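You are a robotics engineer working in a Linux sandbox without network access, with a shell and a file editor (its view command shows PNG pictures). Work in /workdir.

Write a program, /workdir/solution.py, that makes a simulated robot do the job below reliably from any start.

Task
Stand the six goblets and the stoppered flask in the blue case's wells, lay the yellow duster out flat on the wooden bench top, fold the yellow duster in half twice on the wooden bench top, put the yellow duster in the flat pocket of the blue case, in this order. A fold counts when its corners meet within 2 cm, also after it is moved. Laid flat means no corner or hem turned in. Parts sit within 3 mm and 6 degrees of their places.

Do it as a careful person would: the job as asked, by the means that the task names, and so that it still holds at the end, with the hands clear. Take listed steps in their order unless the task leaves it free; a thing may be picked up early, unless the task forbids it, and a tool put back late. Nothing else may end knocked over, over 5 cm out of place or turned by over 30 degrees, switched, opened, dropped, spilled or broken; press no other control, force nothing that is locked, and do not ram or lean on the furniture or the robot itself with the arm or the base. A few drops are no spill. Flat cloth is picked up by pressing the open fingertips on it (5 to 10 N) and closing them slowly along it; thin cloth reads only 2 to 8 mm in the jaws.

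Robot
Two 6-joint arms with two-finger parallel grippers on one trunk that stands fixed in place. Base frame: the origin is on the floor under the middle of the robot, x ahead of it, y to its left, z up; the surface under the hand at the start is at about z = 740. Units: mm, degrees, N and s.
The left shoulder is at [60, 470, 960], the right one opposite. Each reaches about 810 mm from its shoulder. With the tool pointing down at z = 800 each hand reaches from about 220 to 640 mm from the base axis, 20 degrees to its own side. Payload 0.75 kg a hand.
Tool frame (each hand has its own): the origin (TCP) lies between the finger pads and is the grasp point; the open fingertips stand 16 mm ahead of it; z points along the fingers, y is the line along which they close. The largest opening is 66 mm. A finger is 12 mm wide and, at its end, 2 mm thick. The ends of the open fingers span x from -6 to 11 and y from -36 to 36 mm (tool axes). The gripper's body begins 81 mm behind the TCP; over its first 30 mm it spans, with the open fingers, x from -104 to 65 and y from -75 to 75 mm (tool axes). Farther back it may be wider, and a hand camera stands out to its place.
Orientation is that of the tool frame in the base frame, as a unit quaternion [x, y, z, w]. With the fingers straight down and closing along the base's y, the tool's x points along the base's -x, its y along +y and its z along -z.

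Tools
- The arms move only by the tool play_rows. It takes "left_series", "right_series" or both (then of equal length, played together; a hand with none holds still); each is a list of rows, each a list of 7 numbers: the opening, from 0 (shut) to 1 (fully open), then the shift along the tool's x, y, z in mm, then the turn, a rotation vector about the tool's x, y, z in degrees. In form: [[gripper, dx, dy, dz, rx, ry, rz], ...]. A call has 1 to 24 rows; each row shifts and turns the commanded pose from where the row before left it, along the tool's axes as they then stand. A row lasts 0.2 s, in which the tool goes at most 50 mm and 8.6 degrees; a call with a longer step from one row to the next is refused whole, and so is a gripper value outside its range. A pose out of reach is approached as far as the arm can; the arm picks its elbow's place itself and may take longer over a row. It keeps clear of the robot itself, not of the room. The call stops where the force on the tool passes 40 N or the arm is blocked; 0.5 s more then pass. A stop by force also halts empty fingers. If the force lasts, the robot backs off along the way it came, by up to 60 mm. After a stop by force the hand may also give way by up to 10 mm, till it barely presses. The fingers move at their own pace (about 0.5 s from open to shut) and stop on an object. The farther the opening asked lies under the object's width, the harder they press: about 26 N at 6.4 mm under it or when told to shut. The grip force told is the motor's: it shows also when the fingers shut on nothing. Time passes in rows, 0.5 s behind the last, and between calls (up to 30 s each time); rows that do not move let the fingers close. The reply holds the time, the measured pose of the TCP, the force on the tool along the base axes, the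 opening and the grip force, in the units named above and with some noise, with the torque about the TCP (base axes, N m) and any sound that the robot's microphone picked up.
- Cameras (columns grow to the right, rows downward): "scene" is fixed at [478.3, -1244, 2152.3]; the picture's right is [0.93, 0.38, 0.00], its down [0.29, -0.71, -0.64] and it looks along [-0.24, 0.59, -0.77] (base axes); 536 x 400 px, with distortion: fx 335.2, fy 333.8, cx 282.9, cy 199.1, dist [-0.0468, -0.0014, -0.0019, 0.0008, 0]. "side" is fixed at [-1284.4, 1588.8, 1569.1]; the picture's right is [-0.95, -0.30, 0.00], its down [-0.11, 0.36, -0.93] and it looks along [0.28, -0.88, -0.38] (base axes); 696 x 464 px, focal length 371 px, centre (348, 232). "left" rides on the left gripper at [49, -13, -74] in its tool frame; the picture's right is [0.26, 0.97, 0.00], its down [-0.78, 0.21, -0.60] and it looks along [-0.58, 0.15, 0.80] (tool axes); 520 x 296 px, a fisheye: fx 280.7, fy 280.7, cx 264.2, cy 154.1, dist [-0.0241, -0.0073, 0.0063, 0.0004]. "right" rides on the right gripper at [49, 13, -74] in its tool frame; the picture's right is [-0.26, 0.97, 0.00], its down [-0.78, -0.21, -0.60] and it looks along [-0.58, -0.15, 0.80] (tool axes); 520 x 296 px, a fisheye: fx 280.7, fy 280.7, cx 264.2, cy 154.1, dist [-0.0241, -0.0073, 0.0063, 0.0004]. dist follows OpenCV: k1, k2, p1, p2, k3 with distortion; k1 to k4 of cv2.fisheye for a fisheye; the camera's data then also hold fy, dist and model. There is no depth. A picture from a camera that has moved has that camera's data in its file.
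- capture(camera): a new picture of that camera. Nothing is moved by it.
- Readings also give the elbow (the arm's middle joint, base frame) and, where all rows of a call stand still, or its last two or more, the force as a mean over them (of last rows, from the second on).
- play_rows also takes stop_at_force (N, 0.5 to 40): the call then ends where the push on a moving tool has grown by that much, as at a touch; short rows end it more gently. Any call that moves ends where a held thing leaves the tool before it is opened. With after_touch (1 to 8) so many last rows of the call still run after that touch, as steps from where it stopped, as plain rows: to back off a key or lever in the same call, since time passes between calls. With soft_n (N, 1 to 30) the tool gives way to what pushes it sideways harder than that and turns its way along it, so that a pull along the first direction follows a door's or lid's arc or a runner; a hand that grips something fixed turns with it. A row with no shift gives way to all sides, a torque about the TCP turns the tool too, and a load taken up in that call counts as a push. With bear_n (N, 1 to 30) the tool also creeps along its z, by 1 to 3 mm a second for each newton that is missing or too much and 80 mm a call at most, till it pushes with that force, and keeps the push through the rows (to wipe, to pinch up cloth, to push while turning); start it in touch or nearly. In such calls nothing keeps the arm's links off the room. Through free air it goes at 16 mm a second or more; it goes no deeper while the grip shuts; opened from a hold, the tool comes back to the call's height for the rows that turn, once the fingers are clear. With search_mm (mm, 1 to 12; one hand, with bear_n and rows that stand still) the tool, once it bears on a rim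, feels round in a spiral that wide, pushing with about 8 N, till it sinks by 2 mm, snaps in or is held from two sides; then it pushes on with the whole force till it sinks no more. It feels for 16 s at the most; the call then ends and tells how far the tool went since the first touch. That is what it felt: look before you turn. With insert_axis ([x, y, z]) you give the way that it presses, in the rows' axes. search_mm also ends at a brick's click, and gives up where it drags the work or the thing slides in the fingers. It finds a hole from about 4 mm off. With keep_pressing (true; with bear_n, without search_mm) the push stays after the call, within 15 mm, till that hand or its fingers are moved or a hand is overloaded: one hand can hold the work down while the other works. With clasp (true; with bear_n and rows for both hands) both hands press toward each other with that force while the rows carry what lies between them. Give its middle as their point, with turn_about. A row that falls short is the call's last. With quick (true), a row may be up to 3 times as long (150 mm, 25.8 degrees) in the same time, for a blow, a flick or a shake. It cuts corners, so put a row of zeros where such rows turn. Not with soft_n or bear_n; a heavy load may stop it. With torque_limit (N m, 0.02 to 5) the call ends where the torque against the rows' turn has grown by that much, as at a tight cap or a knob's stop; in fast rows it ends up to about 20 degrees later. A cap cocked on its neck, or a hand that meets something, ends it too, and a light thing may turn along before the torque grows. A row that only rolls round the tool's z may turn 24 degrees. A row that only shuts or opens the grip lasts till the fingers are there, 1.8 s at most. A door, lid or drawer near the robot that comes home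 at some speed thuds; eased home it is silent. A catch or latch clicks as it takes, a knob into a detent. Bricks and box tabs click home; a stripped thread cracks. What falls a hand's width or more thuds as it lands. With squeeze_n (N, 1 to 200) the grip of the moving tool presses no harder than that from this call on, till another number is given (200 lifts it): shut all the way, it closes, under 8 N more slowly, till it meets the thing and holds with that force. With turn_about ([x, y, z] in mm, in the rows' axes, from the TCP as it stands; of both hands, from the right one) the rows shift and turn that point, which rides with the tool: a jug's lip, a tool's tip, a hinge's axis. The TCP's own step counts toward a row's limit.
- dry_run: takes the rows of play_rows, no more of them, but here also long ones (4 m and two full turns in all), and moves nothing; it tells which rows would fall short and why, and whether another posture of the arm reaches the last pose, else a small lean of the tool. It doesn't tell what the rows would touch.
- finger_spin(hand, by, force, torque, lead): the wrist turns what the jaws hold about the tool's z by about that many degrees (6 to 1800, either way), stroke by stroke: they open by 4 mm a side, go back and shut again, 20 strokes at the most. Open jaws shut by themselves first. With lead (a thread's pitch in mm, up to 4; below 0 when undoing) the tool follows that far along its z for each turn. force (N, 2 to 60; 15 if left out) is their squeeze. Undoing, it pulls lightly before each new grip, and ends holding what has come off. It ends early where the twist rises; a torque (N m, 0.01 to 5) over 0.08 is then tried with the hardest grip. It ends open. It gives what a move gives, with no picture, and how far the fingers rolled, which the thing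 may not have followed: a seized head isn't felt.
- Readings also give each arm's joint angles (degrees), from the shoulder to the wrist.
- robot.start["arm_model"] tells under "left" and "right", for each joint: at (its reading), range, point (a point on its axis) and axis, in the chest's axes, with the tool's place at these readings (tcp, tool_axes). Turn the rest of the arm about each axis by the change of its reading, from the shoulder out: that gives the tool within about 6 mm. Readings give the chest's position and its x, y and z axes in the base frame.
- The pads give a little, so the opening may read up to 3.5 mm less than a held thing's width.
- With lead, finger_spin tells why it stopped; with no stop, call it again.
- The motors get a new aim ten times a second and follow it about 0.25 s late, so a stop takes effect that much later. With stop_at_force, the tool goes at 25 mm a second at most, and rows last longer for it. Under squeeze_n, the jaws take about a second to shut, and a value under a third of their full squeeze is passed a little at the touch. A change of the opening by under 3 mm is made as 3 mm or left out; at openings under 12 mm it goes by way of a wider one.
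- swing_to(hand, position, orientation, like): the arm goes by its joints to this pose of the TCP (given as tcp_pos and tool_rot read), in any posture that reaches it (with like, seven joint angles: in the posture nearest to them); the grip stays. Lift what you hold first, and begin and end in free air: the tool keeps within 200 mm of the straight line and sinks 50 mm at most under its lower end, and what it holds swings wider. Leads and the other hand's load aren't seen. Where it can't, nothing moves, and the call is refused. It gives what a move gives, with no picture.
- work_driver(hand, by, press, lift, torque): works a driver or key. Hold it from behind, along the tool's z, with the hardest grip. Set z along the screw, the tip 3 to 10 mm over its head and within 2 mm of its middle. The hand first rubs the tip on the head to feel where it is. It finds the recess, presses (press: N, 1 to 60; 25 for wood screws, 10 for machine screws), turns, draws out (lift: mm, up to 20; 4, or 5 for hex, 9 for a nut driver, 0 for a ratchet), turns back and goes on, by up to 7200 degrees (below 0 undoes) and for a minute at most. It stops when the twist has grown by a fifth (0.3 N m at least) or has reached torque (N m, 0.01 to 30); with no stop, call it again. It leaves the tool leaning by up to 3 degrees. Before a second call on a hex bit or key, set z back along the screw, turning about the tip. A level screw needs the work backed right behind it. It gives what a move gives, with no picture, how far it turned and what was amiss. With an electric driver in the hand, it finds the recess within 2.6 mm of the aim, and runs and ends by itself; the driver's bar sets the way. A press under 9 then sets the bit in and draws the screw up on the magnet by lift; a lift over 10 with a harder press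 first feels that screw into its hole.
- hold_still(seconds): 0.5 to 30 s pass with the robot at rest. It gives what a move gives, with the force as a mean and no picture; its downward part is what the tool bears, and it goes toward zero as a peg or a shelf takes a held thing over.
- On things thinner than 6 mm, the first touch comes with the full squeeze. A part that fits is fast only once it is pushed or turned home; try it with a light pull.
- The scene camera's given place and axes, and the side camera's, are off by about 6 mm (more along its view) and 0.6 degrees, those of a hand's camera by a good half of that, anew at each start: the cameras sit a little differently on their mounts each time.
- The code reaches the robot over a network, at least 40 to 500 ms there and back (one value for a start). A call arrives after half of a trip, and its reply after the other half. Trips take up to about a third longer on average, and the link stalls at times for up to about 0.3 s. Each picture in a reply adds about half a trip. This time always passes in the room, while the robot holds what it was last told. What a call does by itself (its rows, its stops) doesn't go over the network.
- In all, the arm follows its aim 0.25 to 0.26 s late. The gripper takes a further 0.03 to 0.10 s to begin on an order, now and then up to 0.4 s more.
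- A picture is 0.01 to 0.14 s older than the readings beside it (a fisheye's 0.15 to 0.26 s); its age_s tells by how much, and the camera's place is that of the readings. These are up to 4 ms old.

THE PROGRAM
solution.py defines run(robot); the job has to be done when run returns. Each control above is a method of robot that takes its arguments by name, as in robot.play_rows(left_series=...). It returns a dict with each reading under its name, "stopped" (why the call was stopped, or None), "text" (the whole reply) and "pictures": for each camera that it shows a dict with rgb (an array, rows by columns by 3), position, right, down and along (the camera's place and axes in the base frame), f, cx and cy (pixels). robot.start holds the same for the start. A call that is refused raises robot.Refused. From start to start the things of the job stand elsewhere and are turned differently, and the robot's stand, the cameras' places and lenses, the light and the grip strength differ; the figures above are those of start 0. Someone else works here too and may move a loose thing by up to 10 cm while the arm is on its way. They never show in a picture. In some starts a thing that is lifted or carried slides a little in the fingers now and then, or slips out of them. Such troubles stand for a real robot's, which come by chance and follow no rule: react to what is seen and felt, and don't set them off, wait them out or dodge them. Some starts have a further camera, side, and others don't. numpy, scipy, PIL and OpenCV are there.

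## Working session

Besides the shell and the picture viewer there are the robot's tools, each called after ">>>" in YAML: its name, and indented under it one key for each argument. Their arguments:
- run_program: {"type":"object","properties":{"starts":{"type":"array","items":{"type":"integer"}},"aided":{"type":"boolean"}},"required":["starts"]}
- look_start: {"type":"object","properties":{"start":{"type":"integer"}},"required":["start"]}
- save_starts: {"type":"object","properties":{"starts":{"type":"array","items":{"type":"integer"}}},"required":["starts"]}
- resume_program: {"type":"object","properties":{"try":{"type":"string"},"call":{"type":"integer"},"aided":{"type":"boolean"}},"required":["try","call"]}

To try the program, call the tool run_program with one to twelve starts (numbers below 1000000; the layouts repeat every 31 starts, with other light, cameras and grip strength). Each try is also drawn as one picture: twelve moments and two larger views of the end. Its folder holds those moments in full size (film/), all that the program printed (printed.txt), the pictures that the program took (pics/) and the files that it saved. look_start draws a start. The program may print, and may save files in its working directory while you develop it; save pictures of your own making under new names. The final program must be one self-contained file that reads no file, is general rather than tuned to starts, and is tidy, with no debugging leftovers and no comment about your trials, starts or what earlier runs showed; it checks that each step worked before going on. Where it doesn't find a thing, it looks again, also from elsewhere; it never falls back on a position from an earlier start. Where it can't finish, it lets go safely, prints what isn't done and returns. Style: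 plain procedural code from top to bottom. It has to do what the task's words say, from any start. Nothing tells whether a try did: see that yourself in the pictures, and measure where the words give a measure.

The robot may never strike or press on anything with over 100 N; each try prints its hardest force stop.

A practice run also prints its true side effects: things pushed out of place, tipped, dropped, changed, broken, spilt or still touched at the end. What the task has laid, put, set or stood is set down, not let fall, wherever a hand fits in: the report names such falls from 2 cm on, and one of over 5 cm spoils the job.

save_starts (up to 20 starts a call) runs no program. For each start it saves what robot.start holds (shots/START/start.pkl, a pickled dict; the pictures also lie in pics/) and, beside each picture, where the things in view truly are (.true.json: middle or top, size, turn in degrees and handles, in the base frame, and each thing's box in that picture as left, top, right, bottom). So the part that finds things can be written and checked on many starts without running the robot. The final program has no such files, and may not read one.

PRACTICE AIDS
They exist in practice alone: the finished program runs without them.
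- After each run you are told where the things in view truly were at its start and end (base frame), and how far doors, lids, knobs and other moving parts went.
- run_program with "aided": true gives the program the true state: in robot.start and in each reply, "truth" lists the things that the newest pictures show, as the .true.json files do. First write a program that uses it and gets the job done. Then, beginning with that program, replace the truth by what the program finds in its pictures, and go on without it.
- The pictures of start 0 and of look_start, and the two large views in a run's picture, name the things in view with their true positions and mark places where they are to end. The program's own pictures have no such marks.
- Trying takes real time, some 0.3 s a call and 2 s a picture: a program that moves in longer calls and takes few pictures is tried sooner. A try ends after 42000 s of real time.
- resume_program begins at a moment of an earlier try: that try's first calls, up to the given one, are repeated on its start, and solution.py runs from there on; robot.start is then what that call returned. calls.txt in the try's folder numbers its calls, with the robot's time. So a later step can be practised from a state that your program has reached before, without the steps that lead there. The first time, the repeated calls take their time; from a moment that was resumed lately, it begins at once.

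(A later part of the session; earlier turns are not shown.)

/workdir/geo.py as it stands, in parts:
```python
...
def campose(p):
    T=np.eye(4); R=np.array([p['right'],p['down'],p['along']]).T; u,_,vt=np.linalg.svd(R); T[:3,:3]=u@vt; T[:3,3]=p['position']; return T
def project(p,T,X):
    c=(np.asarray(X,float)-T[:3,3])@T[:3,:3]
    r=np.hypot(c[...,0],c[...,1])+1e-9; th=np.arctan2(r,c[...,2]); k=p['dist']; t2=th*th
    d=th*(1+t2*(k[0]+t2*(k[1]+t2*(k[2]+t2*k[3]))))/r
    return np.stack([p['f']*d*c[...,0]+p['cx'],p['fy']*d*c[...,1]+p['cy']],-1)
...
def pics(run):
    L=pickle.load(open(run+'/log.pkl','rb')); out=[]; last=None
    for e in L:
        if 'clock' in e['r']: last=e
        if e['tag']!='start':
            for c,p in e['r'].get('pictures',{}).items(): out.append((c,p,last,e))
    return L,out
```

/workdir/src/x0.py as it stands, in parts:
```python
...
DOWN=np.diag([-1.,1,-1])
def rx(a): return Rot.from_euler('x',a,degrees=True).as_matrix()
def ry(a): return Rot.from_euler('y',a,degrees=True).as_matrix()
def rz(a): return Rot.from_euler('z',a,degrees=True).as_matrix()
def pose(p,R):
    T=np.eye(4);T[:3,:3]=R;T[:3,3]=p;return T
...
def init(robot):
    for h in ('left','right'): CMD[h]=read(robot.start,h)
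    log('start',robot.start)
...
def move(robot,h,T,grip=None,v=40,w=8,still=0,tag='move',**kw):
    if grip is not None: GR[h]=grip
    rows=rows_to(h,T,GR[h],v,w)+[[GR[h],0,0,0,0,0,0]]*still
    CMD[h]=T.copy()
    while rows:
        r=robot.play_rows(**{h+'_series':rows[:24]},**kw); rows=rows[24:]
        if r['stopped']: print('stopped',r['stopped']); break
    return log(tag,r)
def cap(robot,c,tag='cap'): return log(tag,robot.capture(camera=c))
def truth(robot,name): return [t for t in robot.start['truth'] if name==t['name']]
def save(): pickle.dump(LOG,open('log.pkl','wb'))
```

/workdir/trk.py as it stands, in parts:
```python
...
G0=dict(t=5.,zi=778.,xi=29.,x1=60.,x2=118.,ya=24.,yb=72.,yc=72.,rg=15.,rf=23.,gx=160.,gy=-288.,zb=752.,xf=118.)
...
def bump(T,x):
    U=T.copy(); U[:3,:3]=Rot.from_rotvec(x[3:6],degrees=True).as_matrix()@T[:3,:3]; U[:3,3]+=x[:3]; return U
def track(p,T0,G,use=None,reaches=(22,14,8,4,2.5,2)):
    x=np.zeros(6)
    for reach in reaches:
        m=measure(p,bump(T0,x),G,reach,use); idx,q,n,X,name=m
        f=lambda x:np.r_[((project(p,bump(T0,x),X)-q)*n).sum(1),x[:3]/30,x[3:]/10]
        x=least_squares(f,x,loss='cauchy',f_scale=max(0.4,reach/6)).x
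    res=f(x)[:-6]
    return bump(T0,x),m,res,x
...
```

View /workdir/v/a.png

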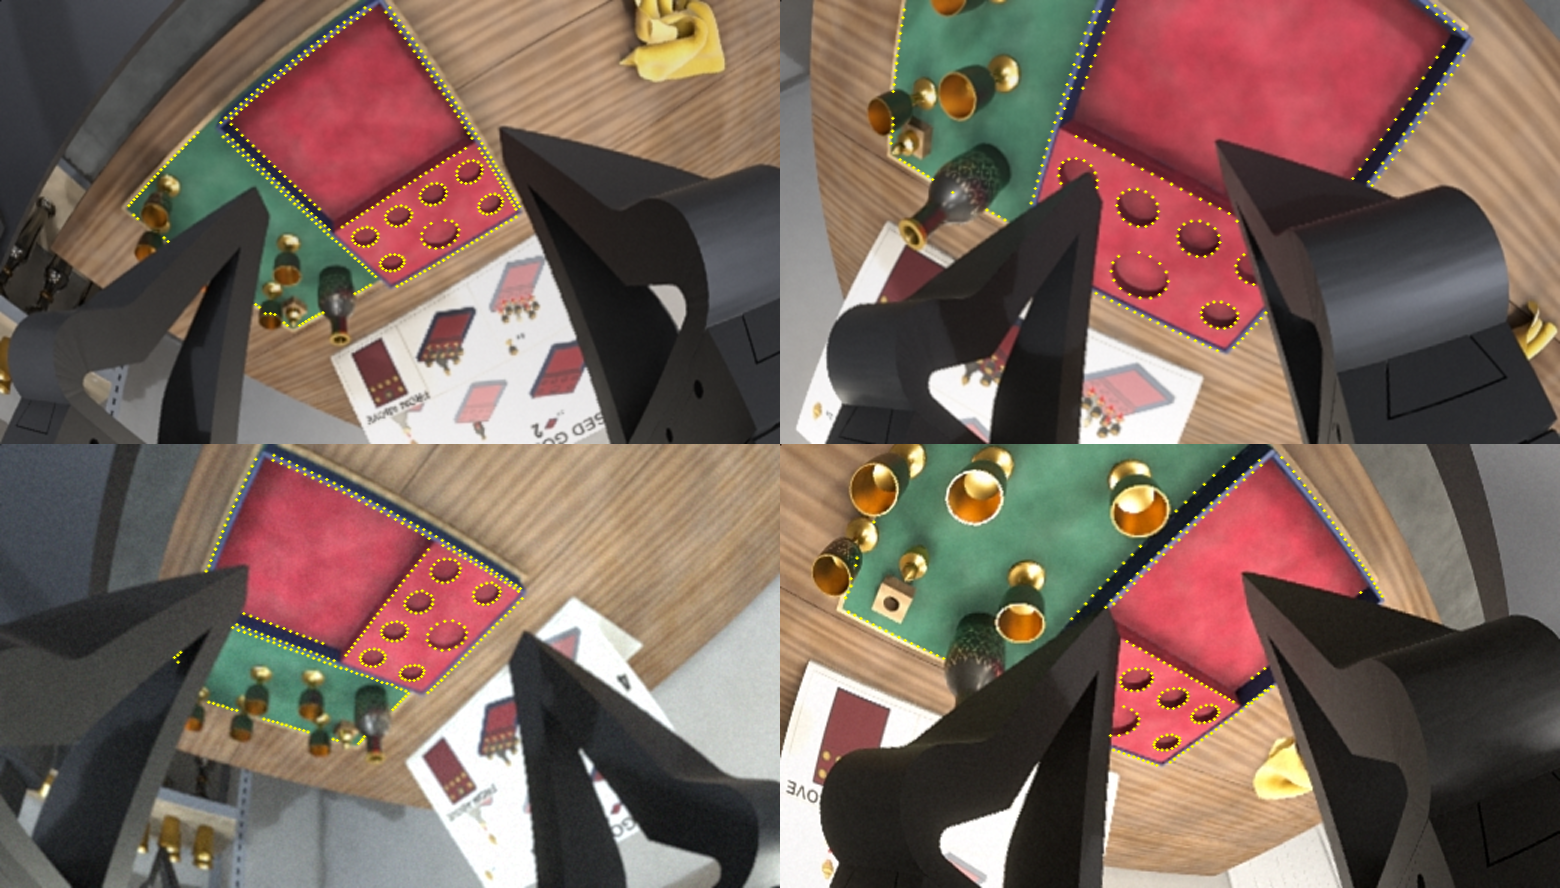

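```bash
cd /workdir; sed -i 's/^G0=.*/G0=dict(t=4.,zi=778.5,xi=30.,x1=60.,x2=118.,ya=24.,yb=72.,yc=72.,rg=15.05,rf=23.2,gx=159.,gy=-287.3,zb=752.,xf=118.)/' trk.py
cat src/x0.py > solution.py; cat >> solution.py <<'E'
def run(robot):
    init(robot)
    c=np.array(truth(robot,'blue presentation case')[0]['centre'])
    rng=np.random.default_rng(int(abs(robot.start['left_tcp_pos'][0]*10)))
    move(robot,'left',pose([330,400,1000],DOWN))
    for h,sg,n in (('right',-1,40),('left',1,24)):
        k=0
        while k<n:
            yaw=rng.uniform(-100,100)-sg*35; pitch=rng.uniform(-25,25); roll=rng.uniform(-25,25)
            if rng.random()<0.4: pitch=roll=0
            R=rz(yaw)@ry(pitch)@rx(roll)@DOWN
            al=R@np.array([-0.58,0.15*sg,0.8]); up=-R@np.array([-0.78,0.21*sg,-0.6])
            al=al+0.25*up
            tgt=c+[rng.uniform(-30,90),rng.uniform(-80,40),0]
            z=rng.uniform(950,1150)
            cam=tgt-al*(z-tgt[2])/-al[2]
            p=cam-R@np.array([49,-13*sg,-74])
            S=np.array([60,470*sg,960]); wv=p-200*R[:,2]-S
            if np.linalg.norm(wv)>585 or p[0]<250 or p[0]>600 or p[2]<(915 if h=='right' else 880): continue
            k+=1
            move(robot,h,pose(p,R),grip=1,still=2)
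            cap(robot,h)
            if k%4==0:
                for j in range(2):
                    move(robot,h,pose(p+rng.normal(size=3)*4,R),still=2); cap(robot,h)
        move(robot,h,pose([330,400*sg,1000],DOWN),grip=1)
    save()
E
```

```text
(no output)
```

>>> run_program:
  starts: [4,5,7,14]
  aided: true

```text
start 4: the program ran to its end; ended at 254 s after 195 calls; force stops 0; side effects: none; picture: runs/005_start4/film.png
truly, at the start (base frame, mm): small goblet middle [295.0, -262.0, 782.0], turned -166.0 degrees; small goblet middle [303.0, -333.0, 782.0], turned -4.0 degrees; small goblet middle [498.0, -204.0, 782.0], turned -86.0 degrees; small goblet middle [410.0, -313.0, 782.0], turned 13.0 degrees; small goblet middle [443.0, -256.0, 782.0], turned 39.0 degrees; small goblet middle [549.0, -399.0, 756.0], turned -2.0 degrees; engraved flask middle [587.0, -225.0, 805.0], turned 38.0 degrees; flask stopper middle [487.0, -391.0, 751.0], turned 5.0 degrees; yellow duster middle [582.0, 328.0, 755.0], its own corners [[500.0, 244.0, 751.0], [493.0, 325.0, 741.0], [648.0, 371.0, 741.0], [619.0, 240.0, 741.0]], 29% lying open; wooden bench top top [630.0, 60.0, 740.0], turned 90.0 degrees; flat pocket of the blue case top [385.0, -67.0, 756.0], turned 90.0 degrees; goblet set board middle [445.0, -160.0, 753.0], turned -90.0 degrees; blue presentation case middle [445.0, -67.0, 767.0], turned -90.0 degrees
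truly, at the end (base frame, mm): small goblet middle [295.0, -262.0, 782.0], turned -166.0 degrees; small goblet middle [303.0, -333.0, 782.0], turned -4.0 degrees; small goblet middle [498.0, -204.0, 782.0], turned -86.0 degrees; small goblet middle [410.0, -313.0, 782.0], turned 13.0 degrees; small goblet middle [443.0, -256.0, 782.0], turned 39.0 degrees; small goblet middle [549.0, -399.0, 756.0], turned -2.0 degrees; engraved flask middle [587.0, -225.0, 805.0], turned 38.0 degrees; flask stopper middle [487.0, -391.0, 751.0], turned 5.0 degrees; yellow duster middle [582.0, 328.0, 755.0], its own corners [[500.0, 244.0, 751.0], [493.0, 325.0, 741.0], [648.0, 371.0, 741.0], [619.0, 240.0, 741.0]], 29% lying open; wooden bench top top [630.0, 60.0, 740.0], turned 90.0 degrees; flat pocket of the blue case top [385.0, -67.0, 756.0], turned 90.0 degrees; goblet set board middle [445.0, -160.0, 753.0], turned -90.0 degrees; blue presentation case middle [445.0, -67.0, 767.0], turned -90.0 degrees

start 5: the program ran to its end; ended at 233 s after 195 calls; force stops 0; side effects: none; picture: runs/005_start5/film.png
truly, at the start (base frame, mm): small goblet middle [320.0, -175.0, 782.0], turned -90.0 degrees; small goblet middle [544.0, -304.0, 782.0], turned 91.0 degrees; small goblet middle [402.0, -183.0, 782.0], turned 148.0 degrees; small goblet middle [356.0, -273.0, 782.0], turned -117.0 degrees; small goblet middle [473.0, -201.0, 782.0], turned 78.0 degrees; small goblet middle [460.0, -260.0, 782.0], turned -90.0 degrees; engraved flask middle [555.0, -175.0, 805.0], turned -90.0 degrees; flask stopper middle [523.0, -251.0, 771.0], turned -90.0 degrees; yellow duster middle [470.0, 350.0, 756.0], its own corners [[368.0, 333.0, 741.0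], [398.0, 370.0, 766.0], [571.0, 409.0, 741.0], [481.0, 261.0, 741.0]], 28% lying open; wooden bench top top [630.0, 110.0, 740.0], turned 90.0 degrees; flat pocket of the blue case top [385.0, -17.0, 756.0], turned 90.0 degrees; goblet set board middle [445.0, -110.0, 753.0], turned -90.0 degrees; blue presentation case middle [445.0, -17.0, 767.0], turned -90.0 degrees
truly, at the end (base frame, mm): small goblet middle [320.0, -175.0, 782.0], turned -90.0 degrees; small goblet middle [544.0, -304.0, 782.0], turned 91.0 degrees; small goblet middle [402.0, -183.0, 782.0], turned 148.0 degrees; small goblet middle [356.0, -273.0, 782.0], turned -117.0 degrees; small goblet middle [473.0, -201.0, 782.0], turned 78.0 degrees; small goblet middle [460.0, -260.0, 782.0], turned -90.0 degrees; engraved flask middle [555.0, -175.0, 805.0], turned -90.0 degrees; flask stopper middle [523.0, -251.0, 771.0], turned -90.0 degrees; yellow duster middle [470.0, 350.0, 756.0], its own corners [[368.0, 333.0, 741.0], [398.0, 370.0, 766.0], [571.0, 409.0, 741.0], [481.0, 261.0, 741.0]], 28% lying open; wooden bench top top [630.0, 110.0, 740.0], turned 90.0 degrees; flat pocket of the blue case top [385.0, -17.0, 756.0], turned 90.0 degrees; blue presentation case middle [445.0, -17.0, 767.0], turned -90.0 degrees; goblet set board middle [445.0, -110.0, 753.0], turned -90.0 degrees; goblet set leaflet middle [754.0, -103.0, 873.0], turned -89.0 degrees

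start 7: the program ran to its end; ended at 251 s after 195 calls; force stops 0; side effects: none; picture: runs/005_start7/film.png
truly, at the start (base frame, mm): small goblet middle [320.0, -225.0, 782.0], turned -90.0 degrees; small goblet middle [300.0, -315.0, 782.0], turned 123.0 degrees; small goblet middle [395.0, -257.0, 782.0], turned 174.0 degrees; small goblet middle [390.0, -310.0, 782.0], turned -90.0 degrees; small goblet middle [377.0, -401.0, 756.0], turned -178.0 degrees; small goblet middle [478.0, -341.0, 782.0], turned -76.0 degrees; engraved flask middle [555.0, -225.0, 805.0], turned -90.0 degrees; flask stopper middle [514.0, -292.0, 771.0], turned -81.0 degrees; yellow duster middle [554.0, 333.0, 758.0], its own corners [[448.0, 322.0, 741.0], [501.0, 378.0, 746.0], [657.0, 340.0, 741.0], [588.0, 249.0, 741.0]], 26% lying open; wooden bench top top [630.0, 60.0, 740.0], turned 90.0 degrees; flat pocket of the blue case top [384.0, -67.0, 756.0], turned 90.0 degrees; goblet set board middle [445.0, -160.0, 753.0], turned -90.0 degrees; blue presentation case middle [445.0, -67.0, 767.0], turned -90.0 degrees
truly, at the end (base frame, mm): small goblet middle [320.0, -225.0, 782.0], turned -90.0 degrees; small goblet middle [300.0, -315.0, 782.0], turned 123.0 degrees; small goblet middle [395.0, -257.0, 782.0], turned 174.0 degrees; small goblet middle [390.0, -310.0, 782.0], turned -90.0 degrees; small goblet middle [377.0, -401.0, 756.0], turned -178.0 degrees; small goblet middle [478.0, -341.0, 782.0], turned -76.0 degrees; engraved flask middle [555.0, -225.0, 805.0], turned -90.0 degrees; flask stopper middle [514.0, -292.0, 771.0], turned -81.0 degrees; yellow duster middle [554.0, 333.0, 758.0], its own corners [[448.0, 322.0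, 741.0], [501.0, 378.0, 746.0], [657.0, 340.0, 741.0], [588.0, 249.0, 741.0]], 26% lying open; wooden bench top top [630.0, 60.0, 740.0], turned 90.0 degrees; flat pocket of the blue case top [384.0, -67.0, 756.0], turned 90.0 degrees; goblet set board middle [445.0, -160.0, 753.0], turned -90.0 degrees; blue presentation case middle [445.0, -67.0, 767.0], turned -90.0 degrees

start 14: the program ran to its end; ended at 317 s after 195 calls; force stops 0; side effects: none; picture: runs/005_start14/film.png
truly, at the start (base frame, mm): small goblet middle [320.0, -225.0, 782.0], turned -90.0 degrees; small goblet middle [308.0, -347.0, 782.0], turned -51.0 degrees; small goblet middle [453.0, -279.0, 782.0], turned -154.0 degrees; small goblet middle [379.0, -278.0, 782.0], turned 48.0 degrees; small goblet middle [460.0, -225.0, 782.0], turned -90.0 degrees; small goblet middle [492.0, -338.0, 782.0], turned 10.0 degrees; engraved flask middle [555.0, -225.0, 805.0], turned -90.0 degrees; flask stopper middle [620.0, -396.0, 751.0], turned -135.0 degrees; yellow duster middle [581.0, 344.0, 757.0], its own corners [[504.0, 335.0, 741.0], [515.0, 412.0, 741.0], [668.0, 326.0, 741.0], [557.0, 255.0, 741.0]], 27% lying open; wooden bench top top [630.0, 60.0, 740.0], turned 90.0 degrees; flat pocket of the blue case top [384.0, -67.0, 756.0], turned 90.0 degrees; goblet set board middle [445.0, -160.0, 753.0], turned -90.0 degrees; blue presentation case middle [445.0, -67.0, 767.0], turned -90.0 degrees
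truly, at the end (base frame, mm): small goblet middle [320.0, -225.0, 782.0], turned -90.0 degrees; small goblet middle [308.0, -347.0, 782.0], turned -51.0 degrees; small goblet middle [453.0, -279.0, 782.0], turned -154.0 degrees; small goblet middle [379.0, -278.0, 782.0], turned 48.0 degrees; small goblet middle [460.0, -225.0, 782.0], turned -90.0 degrees; small goblet middle [492.0, -338.0, 782.0], turned 10.0 degrees; engraved flask middle [555.0, -225.0, 805.0], turned -90.0 degrees; flask stopper middle [620.0, -396.0, 751.0], turned -135.0 degrees; yellow duster middle [581.0, 344.0, 757.0], its own corners [[504.0, 335.0, 741.0], [515.0, 412.0, 741.0], [668.0, 326.0, 741.0], [557.0, 255.0, 741.0]], 27% lying open; wooden bench top top [630.0, 60.0, 740.0], turned 90.0 degrees; flat pocket of the blue case top [384.0, -67.0, 756.0], turned 90.0 degrees; goblet set board middle [445.0, -160.0, 753.0], turned -90.0 degrees; blue presentation case middle [445.0, -67.0, 767.0], turned -90.0 degrees
```

```bash
cd /workdir; cat > kin.py <<'E'
import numpy as np
from scipy.spatial.transform import Rotation as Rot
SG={'left':1,'right':-1}
def axrot(k,a):
    c,s=np.cos(np.radians(a)),np.sin(np.radians(a)); R=np.eye(3); i,j=(k+1)%3,(k+2)%3; R[i,i]=R[j,j]=c; R[i,j]=-s; R[j,i]=s; return R
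def chain(h,q):
    s=-SG[h]; p=np.array([60.,470*SG[h],960]); P=[];A=[];R=np.eye(3)
    for k,sg,off,a in zip((2,1,1,2,1,2),(s,1,1,s,1,s),((0,0,0),(60,0,300),(0,0,300),(0,0,0),(0,0,0),(0,0,200)),q):
        P.append(p);A.append(R[:,k]*sg);R=R@axrot(k,sg*a);p=p+R@off
    T=np.eye(4);T[:3,:3]=R;T[:3,3]=p
    return T,np.array(P),np.array(A)
def fk(h,q): return chain(h,q)[0]
def diff(A,B): return np.r_[A[:3,3]-B[:3,3],Rot.from_matrix(A[:3,:3]@B[:3,:3].T).as_rotvec(degrees=True)]
def jac(h,q,at=None):
    T,P,A=chain(h,q); at=T[:3,3] if at is None else at
    return np.vstack([np.radians(np.cross(A,at-P)).T,A.T])
def ik(h,T,q):
    q=np.array(q,float)
    for _ in range(20):
        e=diff(T,fk(h,q)); q+=np.linalg.lstsq(jac(h,q),e,rcond=1e-4)[0]
        if abs(e).max()<1e-4: break
    return q
def qs(r,h): return np.array(r[h+'_joint angles'])[[0,1,3,4,5,6]]
def read(r,h):
    T=np.eye(4);T[:3,:3]=Rot.from_quat(r[h+'_tool_rot']).as_matrix();T[:3,3]=r[h+'_tcp_pos'];return T
E
cat > prep.py <<'E'
from trk import *; from kin import *
D={}
for s,cy in ((4,-67),(5,-17),(7,-67),(14,-67)):
    L,P=pics(f'runs/005_start{s}')
    for c,p,last,e in P:
        T0=campose(p); T=T0.copy(); T[:3,3]-=[445,cy,0]
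        prev=D.get((s,c),[]); prev=[d for d in prev if d['ok']]
        if prev: T=bump(T,np.median([diff(d['T'],d['T0']) for d in prev],0))
        T,m,res,x=track(p,T,G0); T[:3,3]+=[445,cy,0]
        J=np.stack([((project(p,bump(T,np.eye(6)[k]*1e-2),m[3]+[445,cy,0])-project(p,T,m[3]+[445,cy,0]))*m[2]).sum(1)/1e-2 for k in range(6)],1)[abs(res)<0.6]
        ok=np.median(abs(res))<0.25 and len(res)>100
        D.setdefault((s,c),[]).append(dict(T0=T0,T=T,ok=ok,H=J.T@J,q=qs(last['r'],c),cmd=last['cmd'][c],read=read(last['r'],c),f=np.r_[last['r'][c+'_contact_force'],last['r'][c+'_torque']],n=len(res),res=np.median(abs(res))))
pickle.dump(D,open('cal.pkl','wb'))
for k,v in D.items(): print(k,len(v),sum(d['ok'] for d in v),np.median([d['res'] for d in v]).round(2),np.array([diff(fk(k[1],d['q']),d['read']) for d in v]).std(0).round(2),np.array([diff(fk(k[1],d['q']),d['read']) for d in v]).mean(0).round(2))
E
time python3 prep.py
cat > fit1.py <<'E'
from trk import *; from kin import *
np.set_printoptions(linewidth=200,suppress=True,precision=2)
D=pickle.load(open('cal.pkl','rb'))
def grav(h,q):
    T,P,A=chain(h,q); pts=[(P[1]+P[2])/2,(P[2]+P[4])/2,P[4]+T[:3,2]*70]; ms=[0.8,0.9,0.9]; first=[2,4,6]
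    tau=np.zeros(6)
    for c,m,n in zip(pts,ms,first):
        for j in range(n): tau[j]+=A[j]@np.cross((c-P[j])/1000,[0,0,-9.81*m])
    return tau
for (s,h),V in D.items():
    V=[d for d in V if d['ok']]
    for mode in (0,1,2):
        rows=[];rhs=[];raw=[]
        for d in V:
            J=jac(h,d['q'],d['T0'][:3,3]); Rc=d['T0'][:3,:3]; M=np.zeros((6,6));M[:3,:3]=Rc;M[3:,3:]=Rc
            e=ik(h,d['cmd'],d['q'])-ik(h,d['read'],d['q'])
            A=[J,M]
            if mode>=1: A.append((J*grav(h,d['q']))[:,1:5])
            if mode>=2: A.append(J*np.clip(e/0.2,-1,1))
            A=np.hstack(A); y=diff(d['T'],d['T0']); W=np.diag([1,1,1,4,4,4.])
            rows.append(W@A);rhs.append(W@y);raw.append((A,y))
        A=np.vstack(rows);y=np.concatenate(rhs); n=A.shape[1]
        x=least_squares(lambda x:np.r_[A@x-y,x*0.02],np.zeros(n),loss='soft_l1').x
        R=np.array([yy-a@x for a,yy in raw])
        print(s,h,mode,'res',np.median(abs(R),0)*1.48,'\n    off',x[:6],'mount',x[6:12],'g',x[12:16],'b',x[16:])
E
python3 fit1.py
```

```text
(4, 'right') 60 60 0.12 [0.23 0.26 0.32 0.06 0.07 0.06] [ 0.22  0.25 -0.44 -0.03  0.01  0.04]
(4, 'left') 36 36 0.16 [0.31 0.28 0.39 0.06 0.07 0.07] [ 0.27 -0.32 -0.48  0.05  0.   -0.06]
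(5, 'right') 60 60 0.15 [0.23 0.25 0.29 0.07 0.07 0.06] [ 0.26  0.23 -0.44 -0.04  0.02  0.05]
(5, 'left') 36 36 0.14 [0.28 0.27 0.38 0.06 0.06 0.05] [ 0.34 -0.19 -0.52  0.   -0.03 -0.03]
(7, 'right') 60 60 0.13 [0.24 0.26 0.31 0.06 0.07 0.06] [ 0.31  0.23 -0.34 -0.03 -0.    0.04]
(7, 'left') 36 35 0.16 [0.28 0.26 0.4  0.06 0.06 0.06] [ 0.18 -0.35 -0.54  0.05  0.02 -0.04]
(14, 'right') 60 60 0.14 [0.24 0.23 0.28 0.06 0.06 0.06] [ 0.29  0.28 -0.42 -0.01  0.03  0.05]
(14, 'left') 36 36 0.15 [0.27 0.24 0.37 0.06 0.06 0.06] [ 0.3  -0.27 -0.46  0.05  0.   -0.04]
4 right 0 res [1.72 2.07 2.62 0.1  0.15 0.12] 
    off [ 0.19 -1.41  1.68  1.77 -3.55 19.37] mount [-17.26  -1.91   1.96  -0.38  12.89 -16.91] g [] b []
4 right 1 res [2.01 1.77 1.03 0.18 0.17 0.1 ] 
    off [ 0.2  -2.48  3.21  1.77 -3.32 18.13] mount [-16.21  -2.43   3.12  -0.42  12.16 -15.9 ] g [ 0.13 -0.42  1.52  0.95] b []
4 right 2 res [1.5  2.17 1.   0.19 0.18 0.12] 
    off [ 0.19 -2.56  3.51  1.77 -3.22 18.38] mount [-16.39  -2.7    3.69  -0.42  12.31 -16.1 ] g [ 0.13 -0.5   1.48  1.08] b [-0.1  -0.01 -0.01 -0.    0.03 -0.02]
4 left 0 res [0.6  0.62 0.91 0.13 0.11 0.09] 
    off [ 0.16  0.44 -0.35 -0.89  0.92  1.38] mount [ 1.82 -1.99  2.26 -0.17 -0.45  0.99] g [] b []
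4 left 1 res [0.55 0.57 0.78 0.14 0.12 0.07] 
    off [ 0.16  0.75  0.43 -0.87  0.94  1.38] mount [ 1.92 -1.84  1.86 -0.15 -0.42  1.03] g [-0.03 -0.19 -0.44 -0.49] b []
4 left 2 res [0.47 0.55 0.73 0.12 0.09 0.07] 
    off [ 0.16  0.83 -0.38 -0.87  0.98  2.34] mount [ 2.76 -1.8   1.85 -0.15 -1.    1.81] g [-0.04  0.   -0.4  -0.84] b [ 0.02  0.02  0.03 -0.03 -0.04 -0.03]
5 right 0 res [0.58 0.58 0.43 0.09 0.13 0.06] 
    off [ -0.35   0.33  -0.5    0.75   0.61 -17.74] mount [ 8.05 -1.2   0.41 -0.14 -8.15 11.16] g [] b []
5 right 1 res [0.5  0.54 0.48 0.11 0.09 0.06] 
    off [ -0.36   0.56   0.47   0.75   0.57 -13.93] mount [ 4.73 -1.12  0.2  -0.14 -5.87  8.09] g [-0.02 -0.25 -0.19  0.45] b []
5 right 2 res [0.51 0.53 0.44 0.11 0.08 0.06] 
    off [ -0.36   0.57   0.48   0.75   0.57 -13.89] mount [ 4.69 -1.12  0.19 -0.14 -5.84  8.05] g [-0.03 -0.25 -0.19  0.47] b [ 0.01  0.01 -0.    0.    0.    0.01]
5 left 0 res [0.74 0.61 0.79 0.09 0.14 0.12] 
    off [ 1.43  0.21 -0.05 -2.78 -0.71 21.11] mount [ 15.26   2.11   0.43  -0.51 -13.09  17.32] g [] b []
5 left 1 res [0.73 0.63 0.69 0.12 0.11 0.12] 
    off [ 1.42  0.03 -0.19 -2.76 -0.69 18.78] mount [ 13.24   1.95   0.62  -0.51 -11.7   15.44] g [ 0.02  0.04  0.34 -0.07] b []
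5 left 2 res [0.68 0.51 0.73 0.12 0.11 0.08] 
    off [ 1.43  0.05 -0.11 -2.74 -0.71 17.72] mount [ 12.31   1.9    0.76  -0.51 -11.07  14.57] g [0.01 0.02 0.43 0.21] b [-0.02  0.01  0.04 -0.03  0.   -0.05]
7 right 0 res [1.31 1.27 1.06 0.15 0.23 0.09] 
    off [-1.42  0.61 -0.59  2.63  1.03 10.42] mount [-10.65   2.8   -1.22  -0.36   7.1   -9.28] g [] b []
7 right 1 res [1.11 1.38 0.76 0.21 0.15 0.08] 
    off [-1.41  1.42  0.7   2.65  0.93  3.45] mount [-4.56  3.31 -1.95 -0.38  2.92 -3.7 ] g [-0.1  -0.31 -0.71 -0.82] b []
7 right 2 res [0.98 1.37 0.68 0.2  0.13 0.07] 
    off [-1.4   1.27  0.54  2.64  0.91  6.42] mount [-7.15  3.25 -1.92 -0.37  4.69 -6.09] g [-0.08 -0.27 -0.71 -0.69] b [-0.02 -0.06 -0.05 -0.01 -0.04 -0.01]
7 left 0 res [1.09 1.06 1.05 0.1  0.13 0.18] 
    off [ 1.61 -0.27  0.49 -3.53 -1.56  3.51] mount [-2.32  0.88 -3.55  0.11  0.49 -0.16] g [] b []
7 left 1 res [1.05 1.1  1.16 0.11 0.11 0.17] 
    off [ 1.62 -0.63  0.81 -3.49 -1.44  5.22] mount [-0.69  0.69 -3.11  0.08 -0.51  1.23] g [ 0.04 -0.08  0.54 -0.26] b []
7 left 2 res [0.92 1.1  1.16 0.1  0.11 0.2 ] 
    off [ 1.62 -0.66  0.66 -3.47 -1.4   6.64] mount [ 0.55  0.68 -2.91  0.05 -1.36  2.37] g [ 0.04 -0.04  0.5  -0.33] b [-0.03 -0.01  0.    0.05 -0.01 -0.01]
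14 right 0 res [1.   1.05 0.43 0.19 0.15 0.06] 
    off [ 0.92  0.67 -0.36 -1.92 -0.64 14.91] mount [-14.46   0.9   -0.24   0.18  11.13 -14.49] g [] b []
14 right 1 res [0.91 1.03 0.44 0.17 0.17 0.08] 
    off [ 0.91  0.8  -0.78 -1.9  -0.69 21.76] mount [-20.51   1.08  -0.5    0.16  15.2  -20.  ] g [-0.01  0.11 -0.69 -0.23] b []
14 right 2 res [0.93 1.05 0.47 0.17 0.17 0.08] 
    off [ 0.91  0.79 -0.94 -1.9  -0.69 21.11] mount [-19.94   1.08  -0.5    0.17  14.82 -19.49] g [-0.01  0.15 -0.69 -0.24] b [-0.01 -0.01 -0.   -0.01  0.   -0.01]
14 left 0 res [1.34 1.03 1.35 0.18 0.2  0.07] 
    off [ -0.66   0.32  -0.92   0.67   2.25 -29.83] mount [-23.58   2.97   0.13   0.17  16.82 -22.53] g [] b []
14 left 1 res [1.19 1.01 1.28 0.15 0.15 0.06] 
    off [ -0.67   1.03   1.36   0.69   2.16 -22.46] mount [-17.09   3.21  -0.3    0.15  12.43 -16.58] g [-0.08 -0.58  0.01  0.65] b []
14 left 2 res [1.16 1.01 1.14 0.18 0.18 0.08] 
    off [ -0.67   1.02   2.29   0.72   2.09 -18.69] mount [-13.75   3.3   -0.47   0.14  10.19 -13.54] g [-0.07 -0.8   0.1   1.  ] b [ 0.04  0.06  0.02 -0.01  0.02  0.02]
real	0m19.445s
user	0m18.803s
sys	0m0.442s
```

```bash
cd /workdir; cat > fit2.py <<'E'
from trk import *; from kin import *
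np.set_printoptions(linewidth=200,suppress=True,precision=2)
D=pickle.load(open('cal.pkl','rb'))
exec(open('fit1.py').read().split("for (s,h)")[0].split("'rb'))")[1])
def E(x):
    T=np.eye(4);T[:3,3]=x[:3];T[:3,:3]=Rot.from_rotvec(x[3:],degrees=True).as_matrix();return T
def fk2(h,q,l):
    s=-SG[h]; p=np.array([60.,470*SG[h],960]); R=np.eye(3)
    for k,sg,off,a in zip((2,1,1,2,1,2),(s,1,1,s,1,s),((0,0,0),(60,0,300+l[0]),(0,0,300+l[1]),(0,0,0),(0,0,0),(0,0,200)),q):
        R=R@axrot(k,sg*a);p=p+R@off
    T=np.eye(4);T[:3,:3]=R;T[:3,3]=p
    return T
for (s,h),V in D.items():
    V=[d for d in V if d['ok']]
    for d in V:
        d['g']=grav(h,d['q']); d['tail']=np.linalg.inv(fk(h,d['q']))@d['T0']; d['e']=ik(h,d['cmd'],d['q'])-ik(h,d['read'],d['q'])
    for mode in ('','g','gb','ghk','ghkb'):
        def res(x):
            out=[]
            for d in V:
                dq=x[:6].copy(); q=d['q']
                if 'g' in mode: dq[1:5]+=x[12:16]*d['g'][1:5]
                if 'h' in mode: dq+=x[16:22]*np.sin(np.radians(q))+x[22:28]*np.cos(np.radians(q))
                T=fk2(h,q+dq,x[28:30]*('b' in mode))@d['tail']@E(x[6:12])
                if 'b' in mode: T=bump(T,np.r_[x[30:33],0,0,0])
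                out.append(diff(d['T'],T))
            return np.array(out)
        sig=np.r_[[3]*6,[3]*3,[.5]*3,[1]*4,[1]*12,[3]*5]
        x=least_squares(lambda x:np.r_[(res(x)*[1,1,1,4,4,4]).ravel(),x/sig*0.5],np.zeros(33),loss='soft_l1',max_nfev=8).x
        print(s,h,mode.ljust(4),'res',np.median(abs(res(x)),0)*1.48,'off',x[:6],'mount',x[6:12],*(['g',x[12:16]] if 'g' in mode else []),*(['b',x[28:]] if 'b' in mode else []),*(['\n      h',x[16:28]] if mode=='ghkb' else []))
    if s==5 and h=='left': break
E
time python3 fit2.py
```

```text
4 right      res [1.57 2.   2.63 0.11 0.14 0.12] off [ 0.22 -1.4   1.76  1.84 -3.63 -1.72] mount [ 1.27 -1.92  1.63 -0.36  0.33 -0.03]
4 right g    res [1.42 2.31 2.11 0.11 0.15 0.11] off [ 0.29 -1.33  0.14  1.73 -3.73 -0.84] mount [ 0.2  -0.9   0.15 -0.3   0.9  -0.57] g [ 0.02  0.37  0.47 -0.16]
4 right gb   res [0.98 1.54 1.54 0.13 0.11 0.08] off [ 0.26 -1.06  0.08  1.76 -3.38 -0.82] mount [ 0.24 -0.54  0.18 -0.22  0.86 -0.63] g [ 0.04  0.17  0.41 -0.07] b [-1.12 -1.18 -0.94 -0.79 -0.67]
4 right ghk  res [0.97 1.49 1.33 0.25 0.21 0.15] off [ 0.16 -0.31  0.19  1.01 -2.06 -0.8 ] mount [ 0.55 -0.56  0.56 -0.41  0.91 -0.81] g [-0.13  0.43  0.39  0.1 ]
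4 right ghkb res [0.9  1.04 1.   0.18 0.16 0.14] off [ 0.1  -0.29  0.07  0.98 -1.81 -0.82] mount [ 0.48 -0.08  0.43 -0.38  0.89 -0.82] g [-0.06  0.21  0.32  0.06] b [-1.26 -1.22 -1.15 -0.72 -0.64] 
      h [ 0.09  0.26  0.03 -0.47 -1.73 -0.01  0.02 -0.36  0.64  0.91  0.13  0.05]
4 left      res [0.58 0.65 0.93 0.13 0.12 0.09] off [ 0.16  0.46 -0.36 -0.88  0.91  0.29] mount [ 0.83 -1.94  2.18 -0.17  0.2   0.12]
4 left g    res [0.52 1.06 0.76 0.11 0.12 0.13] off [ 0.14  0.71  0.01 -0.96  0.63  0.1 ] mount [ 0.15 -0.26  0.27 -0.18  0.26 -0.08] g [-0.01 -0.06 -0.39 -0.  ]
4 left gb   res [0.54 1.02 0.73 0.1  0.12 0.14] off [ 0.16  0.59  0.02 -0.96  0.6   0.1 ] mount [ 0.16 -0.28  0.21 -0.19  0.27 -0.09] g [-0.01 -0.03 -0.36 -0.  ] b [ 0.01  0.27  0.32 -0.2  -0.12]
4 left ghk  res [0.57 0.75 0.85 0.12 0.11 0.07] off [ 0.08  0.22 -0.01 -0.48  0.3   0.06] mount [ 0.19 -0.27 -0.06 -0.14  0.32 -0.04] g [ 0.04 -0.06 -0.09 -0.02]
4 left ghkb res [0.58 0.7  0.84 0.11 0.11 0.07] off [ 0.09  0.2  -0.   -0.48  0.29  0.07] mount [ 0.17 -0.26 -0.06 -0.14  0.31 -0.03] g [ 0.04 -0.04 -0.09 -0.02] b [ 0.03  0.13  0.18 -0.02 -0.05] 
      h [-0.14 -0.16 -0.01  0.18  0.29  0.04  0.28  0.26 -0.1  -0.43  0.01  0.02]
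5 right      res [0.69 0.81 0.59 0.09 0.16 0.08] off [-0.37  0.5  -0.62  0.75  0.62 -3.82] mount [-4.11 -0.87 -0.52 -0.14  0.18 -0.05]
5 right g    res [0.51 0.58 0.46 0.12 0.09 0.06] off [-0.37  0.59  0.09  0.72  0.6  -3.9 ] mount [-4.01 -1.35 -0.12 -0.14  0.12  0.04] g [-0.02 -0.16 -0.21  0.34]
5 right gb   res [0.6  0.63 0.46 0.08 0.08 0.05] off [-0.25  0.56 -0.07  0.72  0.45 -3.61] mount [-3.79 -0.86 -0.65 -0.17  0.23 -0.11] g [-0.02 -0.07 -0.05  0.22] b [-0.04  0.03  1.02 -0.73  0.23]
5 right ghk  res [0.62 0.51 0.43 0.09 0.09 0.05] off [-0.07  0.25 -0.05  0.39  0.23 -3.84] mount [-4.26 -0.92 -0.96 -0.15  0.14  0.03] g [ 0.01 -0.07 -0.03  0.16]
5 right ghkb res [0.61 0.47 0.44 0.08 0.08 0.05] off [ 0.01  0.23 -0.03  0.39  0.2  -3.7 ] mount [-4.1  -1.04 -0.92 -0.16  0.14  0.02] g [ 0.   -0.05 -0.02  0.14] b [ 0.12  0.01  1.   -0.83  0.36] 
      h [-0.31 -0.2  -0.12  0.05  0.15 -0.03  0.03  0.24  0.15  0.33  0.15 -0.03]
5 left      res [0.65 0.74 0.76 0.13 0.14 0.14] off [ 1.45  0.14 -0.09 -2.81 -0.63  0.88] mount [-2.85  1.51  1.27 -0.52 -0.97  1.04]
5 left g    res [0.65 0.8  0.81 0.16 0.12 0.14] off [ 1.45 -0.03 -0.13 -2.79 -0.62  0.88] mount [-2.86  1.49  1.31 -0.51 -0.97  1.03] g [ 0.02  0.01  0.3  -0.08]
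5 left gb   res [0.69 0.73 0.8  0.14 0.13 0.13] off [ 1.38  0.07 -0.18 -2.78 -0.65  0.76] mount [-2.65  1.43  1.13 -0.52 -0.95  0.99] g [ 0.01  0.02  0.28 -0.04] b [-0.03 -0.15 -0.52 -0.51  0.2 ]
5 left ghk  res [0.82 1.01 0.54 0.11 0.14 0.09] off [ 0.74 -0.06 -0.08 -1.39 -0.37  0.49] mount [-1.83  0.94  1.06 -0.47 -0.75  0.77] g [-0.    0.05  0.11 -0.01]
5 left ghkb res [0.79 1.02 0.55 0.1  0.13 0.1 ] off [ 0.72 -0.04 -0.12 -1.39 -0.32  0.44] mount [-1.75  0.96  0.91 -0.49 -0.74  0.74] g [ 0.01 -0.01  0.11  0.01] b [-0.26 -0.3  -0.41 -0.12 -0.04] 
      h [ 0.46 -0.16 -0.03 -0.18 -0.31 -0.01  0.45  0.14  0.26 -1.39 -0.01  0.05]
real	0m21.233s
user	0m25.188s
sys	0m0.088s
```

```bash
cd /workdir; cat > fit3.py <<'E'
from trk import *; from kin import *
np.set_printoptions(linewidth=200,suppress=True,precision=2)
D=pickle.load(open('cal.pkl','rb'))
exec(open('fit1.py').read().split("for (s,h)")[0].split("'rb'))")[1])
def E(x):
    T=np.eye(4);T[:3,3]=x[:3];T[:3,:3]=Rot.from_rotvec(x[3:],degrees=True).as_matrix();return T
def fk3(h,q,G):
    s=-SG[h]; T=np.eye(4); T[:3,3]=[60.,470*SG[h],960]
    for j,(k,sg,off,a) in enumerate(zip((2,1,1,2,1,2),(s,1,1,s,1,s),((0,0,0),(60,0,300),(0,0,300),(0,0,0),(0,0,0),(0,0,200)),q)):
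        U=np.eye(4);U[:3,:3]=axrot(k,sg*a);U[:3,3]=U[:3,:3]@off
        T=T@(E(G[j]) if G is not None and j<len(G) else np.eye(4))@U
    return T
for (s,h),V in D.items():
    V=[d for d in V if d['ok']]
    for d in V:
        d['g']=grav(h,d['q']); d['tail']=np.linalg.inv(fk(h,d['q']))@d['T0']; d['e']=ik(h,d['cmd'],d['q'])-ik(h,d['read'],d['q'])
    for mode in ('','g','gs','gb','gG'):
        def res(x):
            out=[]
            for d in V:
                dq=x[:6].copy(); q=d['q']
                if 'g' in mode: dq[1:5]+=x[12:16]*d['g'][1:5]
                if 's' in mode: dq+=x[16:22]*(q-[45,20,80,0,80,0])/100
                G=None
                if 'b' in mode: G=x[22:28].reshape(1,6)
                if 'G' in mode: G=x[22:58].reshape(6,6)
                T=fk3(h,q+dq,G)@d['tail']@E(x[6:12])
                out.append(diff(d['T'],T))
            return np.array(out)
        sig=np.r_[[3]*6,[3]*3,[.5]*3,[1]*4,[3]*6,[3,3,3,1,1,1]*6]
        n={'':12,'g':16,'gs':22,'gb':28,'gG':58}[mode]; pad=lambda x:np.r_[x,np.zeros(58-n)]
        x=pad(least_squares(lambda x:np.r_[(res(pad(x))*[1,1,1,4,4,4]).ravel(),x/sig[:n]*0.5],np.zeros(n),method='lm',max_nfev=4*(n+1)).x)
        print(s,h,mode.ljust(4),'res',res(x).std(0),'off',x[:6],'mount',x[6:12],*(['g',x[12:16]] if 'g' in mode else []),*(['s',x[16:22]] if 's' in mode else []),*(['\n      G',x[22:n]] if n>22 else []))
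    if s==5: break
E
time python3 fit3.py
```

```text
4 right      res [1.6  1.98 2.32 0.15 0.15 0.15] off [ 0.2  -1.42  1.89  1.86 -3.6  -1.59] mount [ 1.34 -1.15  1.36 -0.46  0.43 -0.14]
4 right g    res [1.69 1.94 1.3  0.24 0.25 0.11] off [ 0.2  -2.6   4.21  1.87 -3.32 -1.64] mount [ 1.36 -2.03  3.06 -0.5   0.4  -0.09] g [ 0.13 -0.62  2.13  0.73]
4 right gs   res [1.13 1.35 1.19 0.24 0.24 0.26] off [ 0.2  -1.62  4.47  1.87 -3.3  -1.75] mount [ 1.74 -2.04  4.87 -0.44  0.34 -0.03] g [-0.04 -0.66  0.58  1.97] s [ 1.48  0.22 -2.06 -0.91 -1.15  0.17]
4 right gb   res [0.61 0.37 0.42 0.08 0.11 0.09] off [-0.09  0.05 -0.51  1.65 -3.03 -2.14] mount [ 1.38  1.84  1.44 -0.47  0.24  0.07] g [-0.06 -0.08 -1.06 -0.52] 
      G [-11.25  -5.16   0.61  -0.54   0.94  -0.01]
4 right gG   res [0.47 0.33 0.42 0.07 0.08 0.06] off [ 0.19  0.96 -1.61  1.18 -2.39 -1.93] mount [ 1.29  2.57 -0.15 -0.44  0.2   0.06] g [-0.09  0.1  -0.42 -1.28] 
      G [-9.18 -2.19  0.14 -0.31  0.69  0.02 -4.82 -0.93  0.02  0.    0.11  0.02  0.47 -0.93 -0.12  0.16 -0.18 -0.11 -0.32 -0.93  0.32  0.22  0.01  0.13  2.33  0.04  0.32 -0.03 -0.27  0.13  0.91  0.03 -1.68
 -0.15 -0.27 -0.21]
4 left      res [0.93 0.79 1.55 0.14 0.13 0.09] off [ 0.16  0.44 -0.31 -0.87  0.84  0.26] mount [ 0.99 -2.09  2.31 -0.14  0.22  0.11]
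4 left g    res [0.87 0.84 1.4  0.17 0.13 0.09] off [ 0.16  1.03 -0.67 -0.85  0.85  0.26] mount [ 1.03 -1.9   1.73 -0.14  0.24  0.14] g [-0.06  0.08 -0.42 -0.26]
4 left gs   res [0.82 0.85 1.35 0.16 0.14 0.09] off [ 0.17  3.7  -1.8  -0.87  0.88  0.28] mount [ 0.97 -1.72  1.37 -0.14  0.22  0.14] g [-0.41  0.36 -0.18 -1.33] s [-0.17  3.19 -0.03  0.21 -0.63  0.07]
4 left gb   res [0.69 0.61 1.15 0.16 0.11 0.07] off [ 0.46  0.57  0.44 -0.65  0.89  0.62] mount [ 0.72 -1.5   0.33 -0.1   0.19  0.09] g [-0.02 -0.02  0.37 -0.42] 
      G [ 5.86 -0.45 -3.66 -0.27 -0.68 -0.05]
4 left gG   res [0.53 0.47 0.82 0.13 0.12 0.07] off [ 0.21 -0.61  2.21 -0.57  0.71  0.13] mount [ 0.66 -0.75 -0.59 -0.06  0.06  0.04] g [ 0.04 -0.47 -0.02 -0.24] 
      G [ 5.72  1.29 -2.23  0.12 -0.59 -0.02 10.75 -1.62 -2.29 -0.67 -0.07 -0.02 -1.08 -1.59 -2.71 -0.08  0.25 -0.14  0.04 -1.59 -2.34 -0.01  0.22  0.06  1.02  0.18 -2.34 -0.24  0.08  0.06  0.76  0.19  0.22
 -0.56  0.08 -0.01]
5 right      res [0.7  0.6  0.41 0.09 0.12 0.07] off [-0.37  0.37 -0.57  0.72  0.65 -3.98] mount [-4.02 -1.46  0.15 -0.14  0.07  0.11]
5 right g    res [0.67 0.59 0.41 0.1  0.1  0.06] off [-0.37  0.62  0.19  0.72  0.61 -3.97] mount [-3.99 -1.35 -0.1  -0.14  0.08  0.09] g [-0.03 -0.19 -0.25  0.33]
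5 right gs   res [0.66 0.45 0.44 0.09 0.1  0.07] off [-0.36  0.85  0.29  0.73  0.31 -3.95] mount [-4.   -0.51 -1.98 -0.15  0.09  0.07] g [-0.04 -0.18  0.18  0.26] s [-0.81 -0.16 -0.22  0.32  0.07 -0.07]
5 right gb   res [0.55 0.32 0.38 0.06 0.1  0.06] off [-0.08  0.27 -0.15  0.6   0.39 -3.68] mount [-3.75 -2.1   0.57 -0.23  0.08  0.07] g [-0.02 -0.04 -0.38  0.26] 
      G [ 1.74 -1.47  2.61 -0.18  0.34 -0.01]
5 right gG   res [0.52 0.28 0.37 0.06 0.09 0.04] off [ 0.05  0.96 -0.89  0.47  0.41 -3.31] mount [-3.68 -1.18 -0.89 -0.22  0.06  0.05] g [-0.06  0.09 -0.09 -0.42] 
      G [ 2.62 -0.13  1.28 -0.04  0.21  0.01 -3.22 -0.4   1.29 -0.    0.11  0.01  0.5  -0.4   0.73  0.1  -0.1  -0.01 -0.03 -0.4   0.12  0.18 -0.08  0.05  1.22 -0.11  0.12 -0.09  0.05  0.05  0.37 -0.11 -0.07
  0.03  0.05 -0.37]
real	0m13.604s
user	0m13.757s
sys	0m0.048s
```

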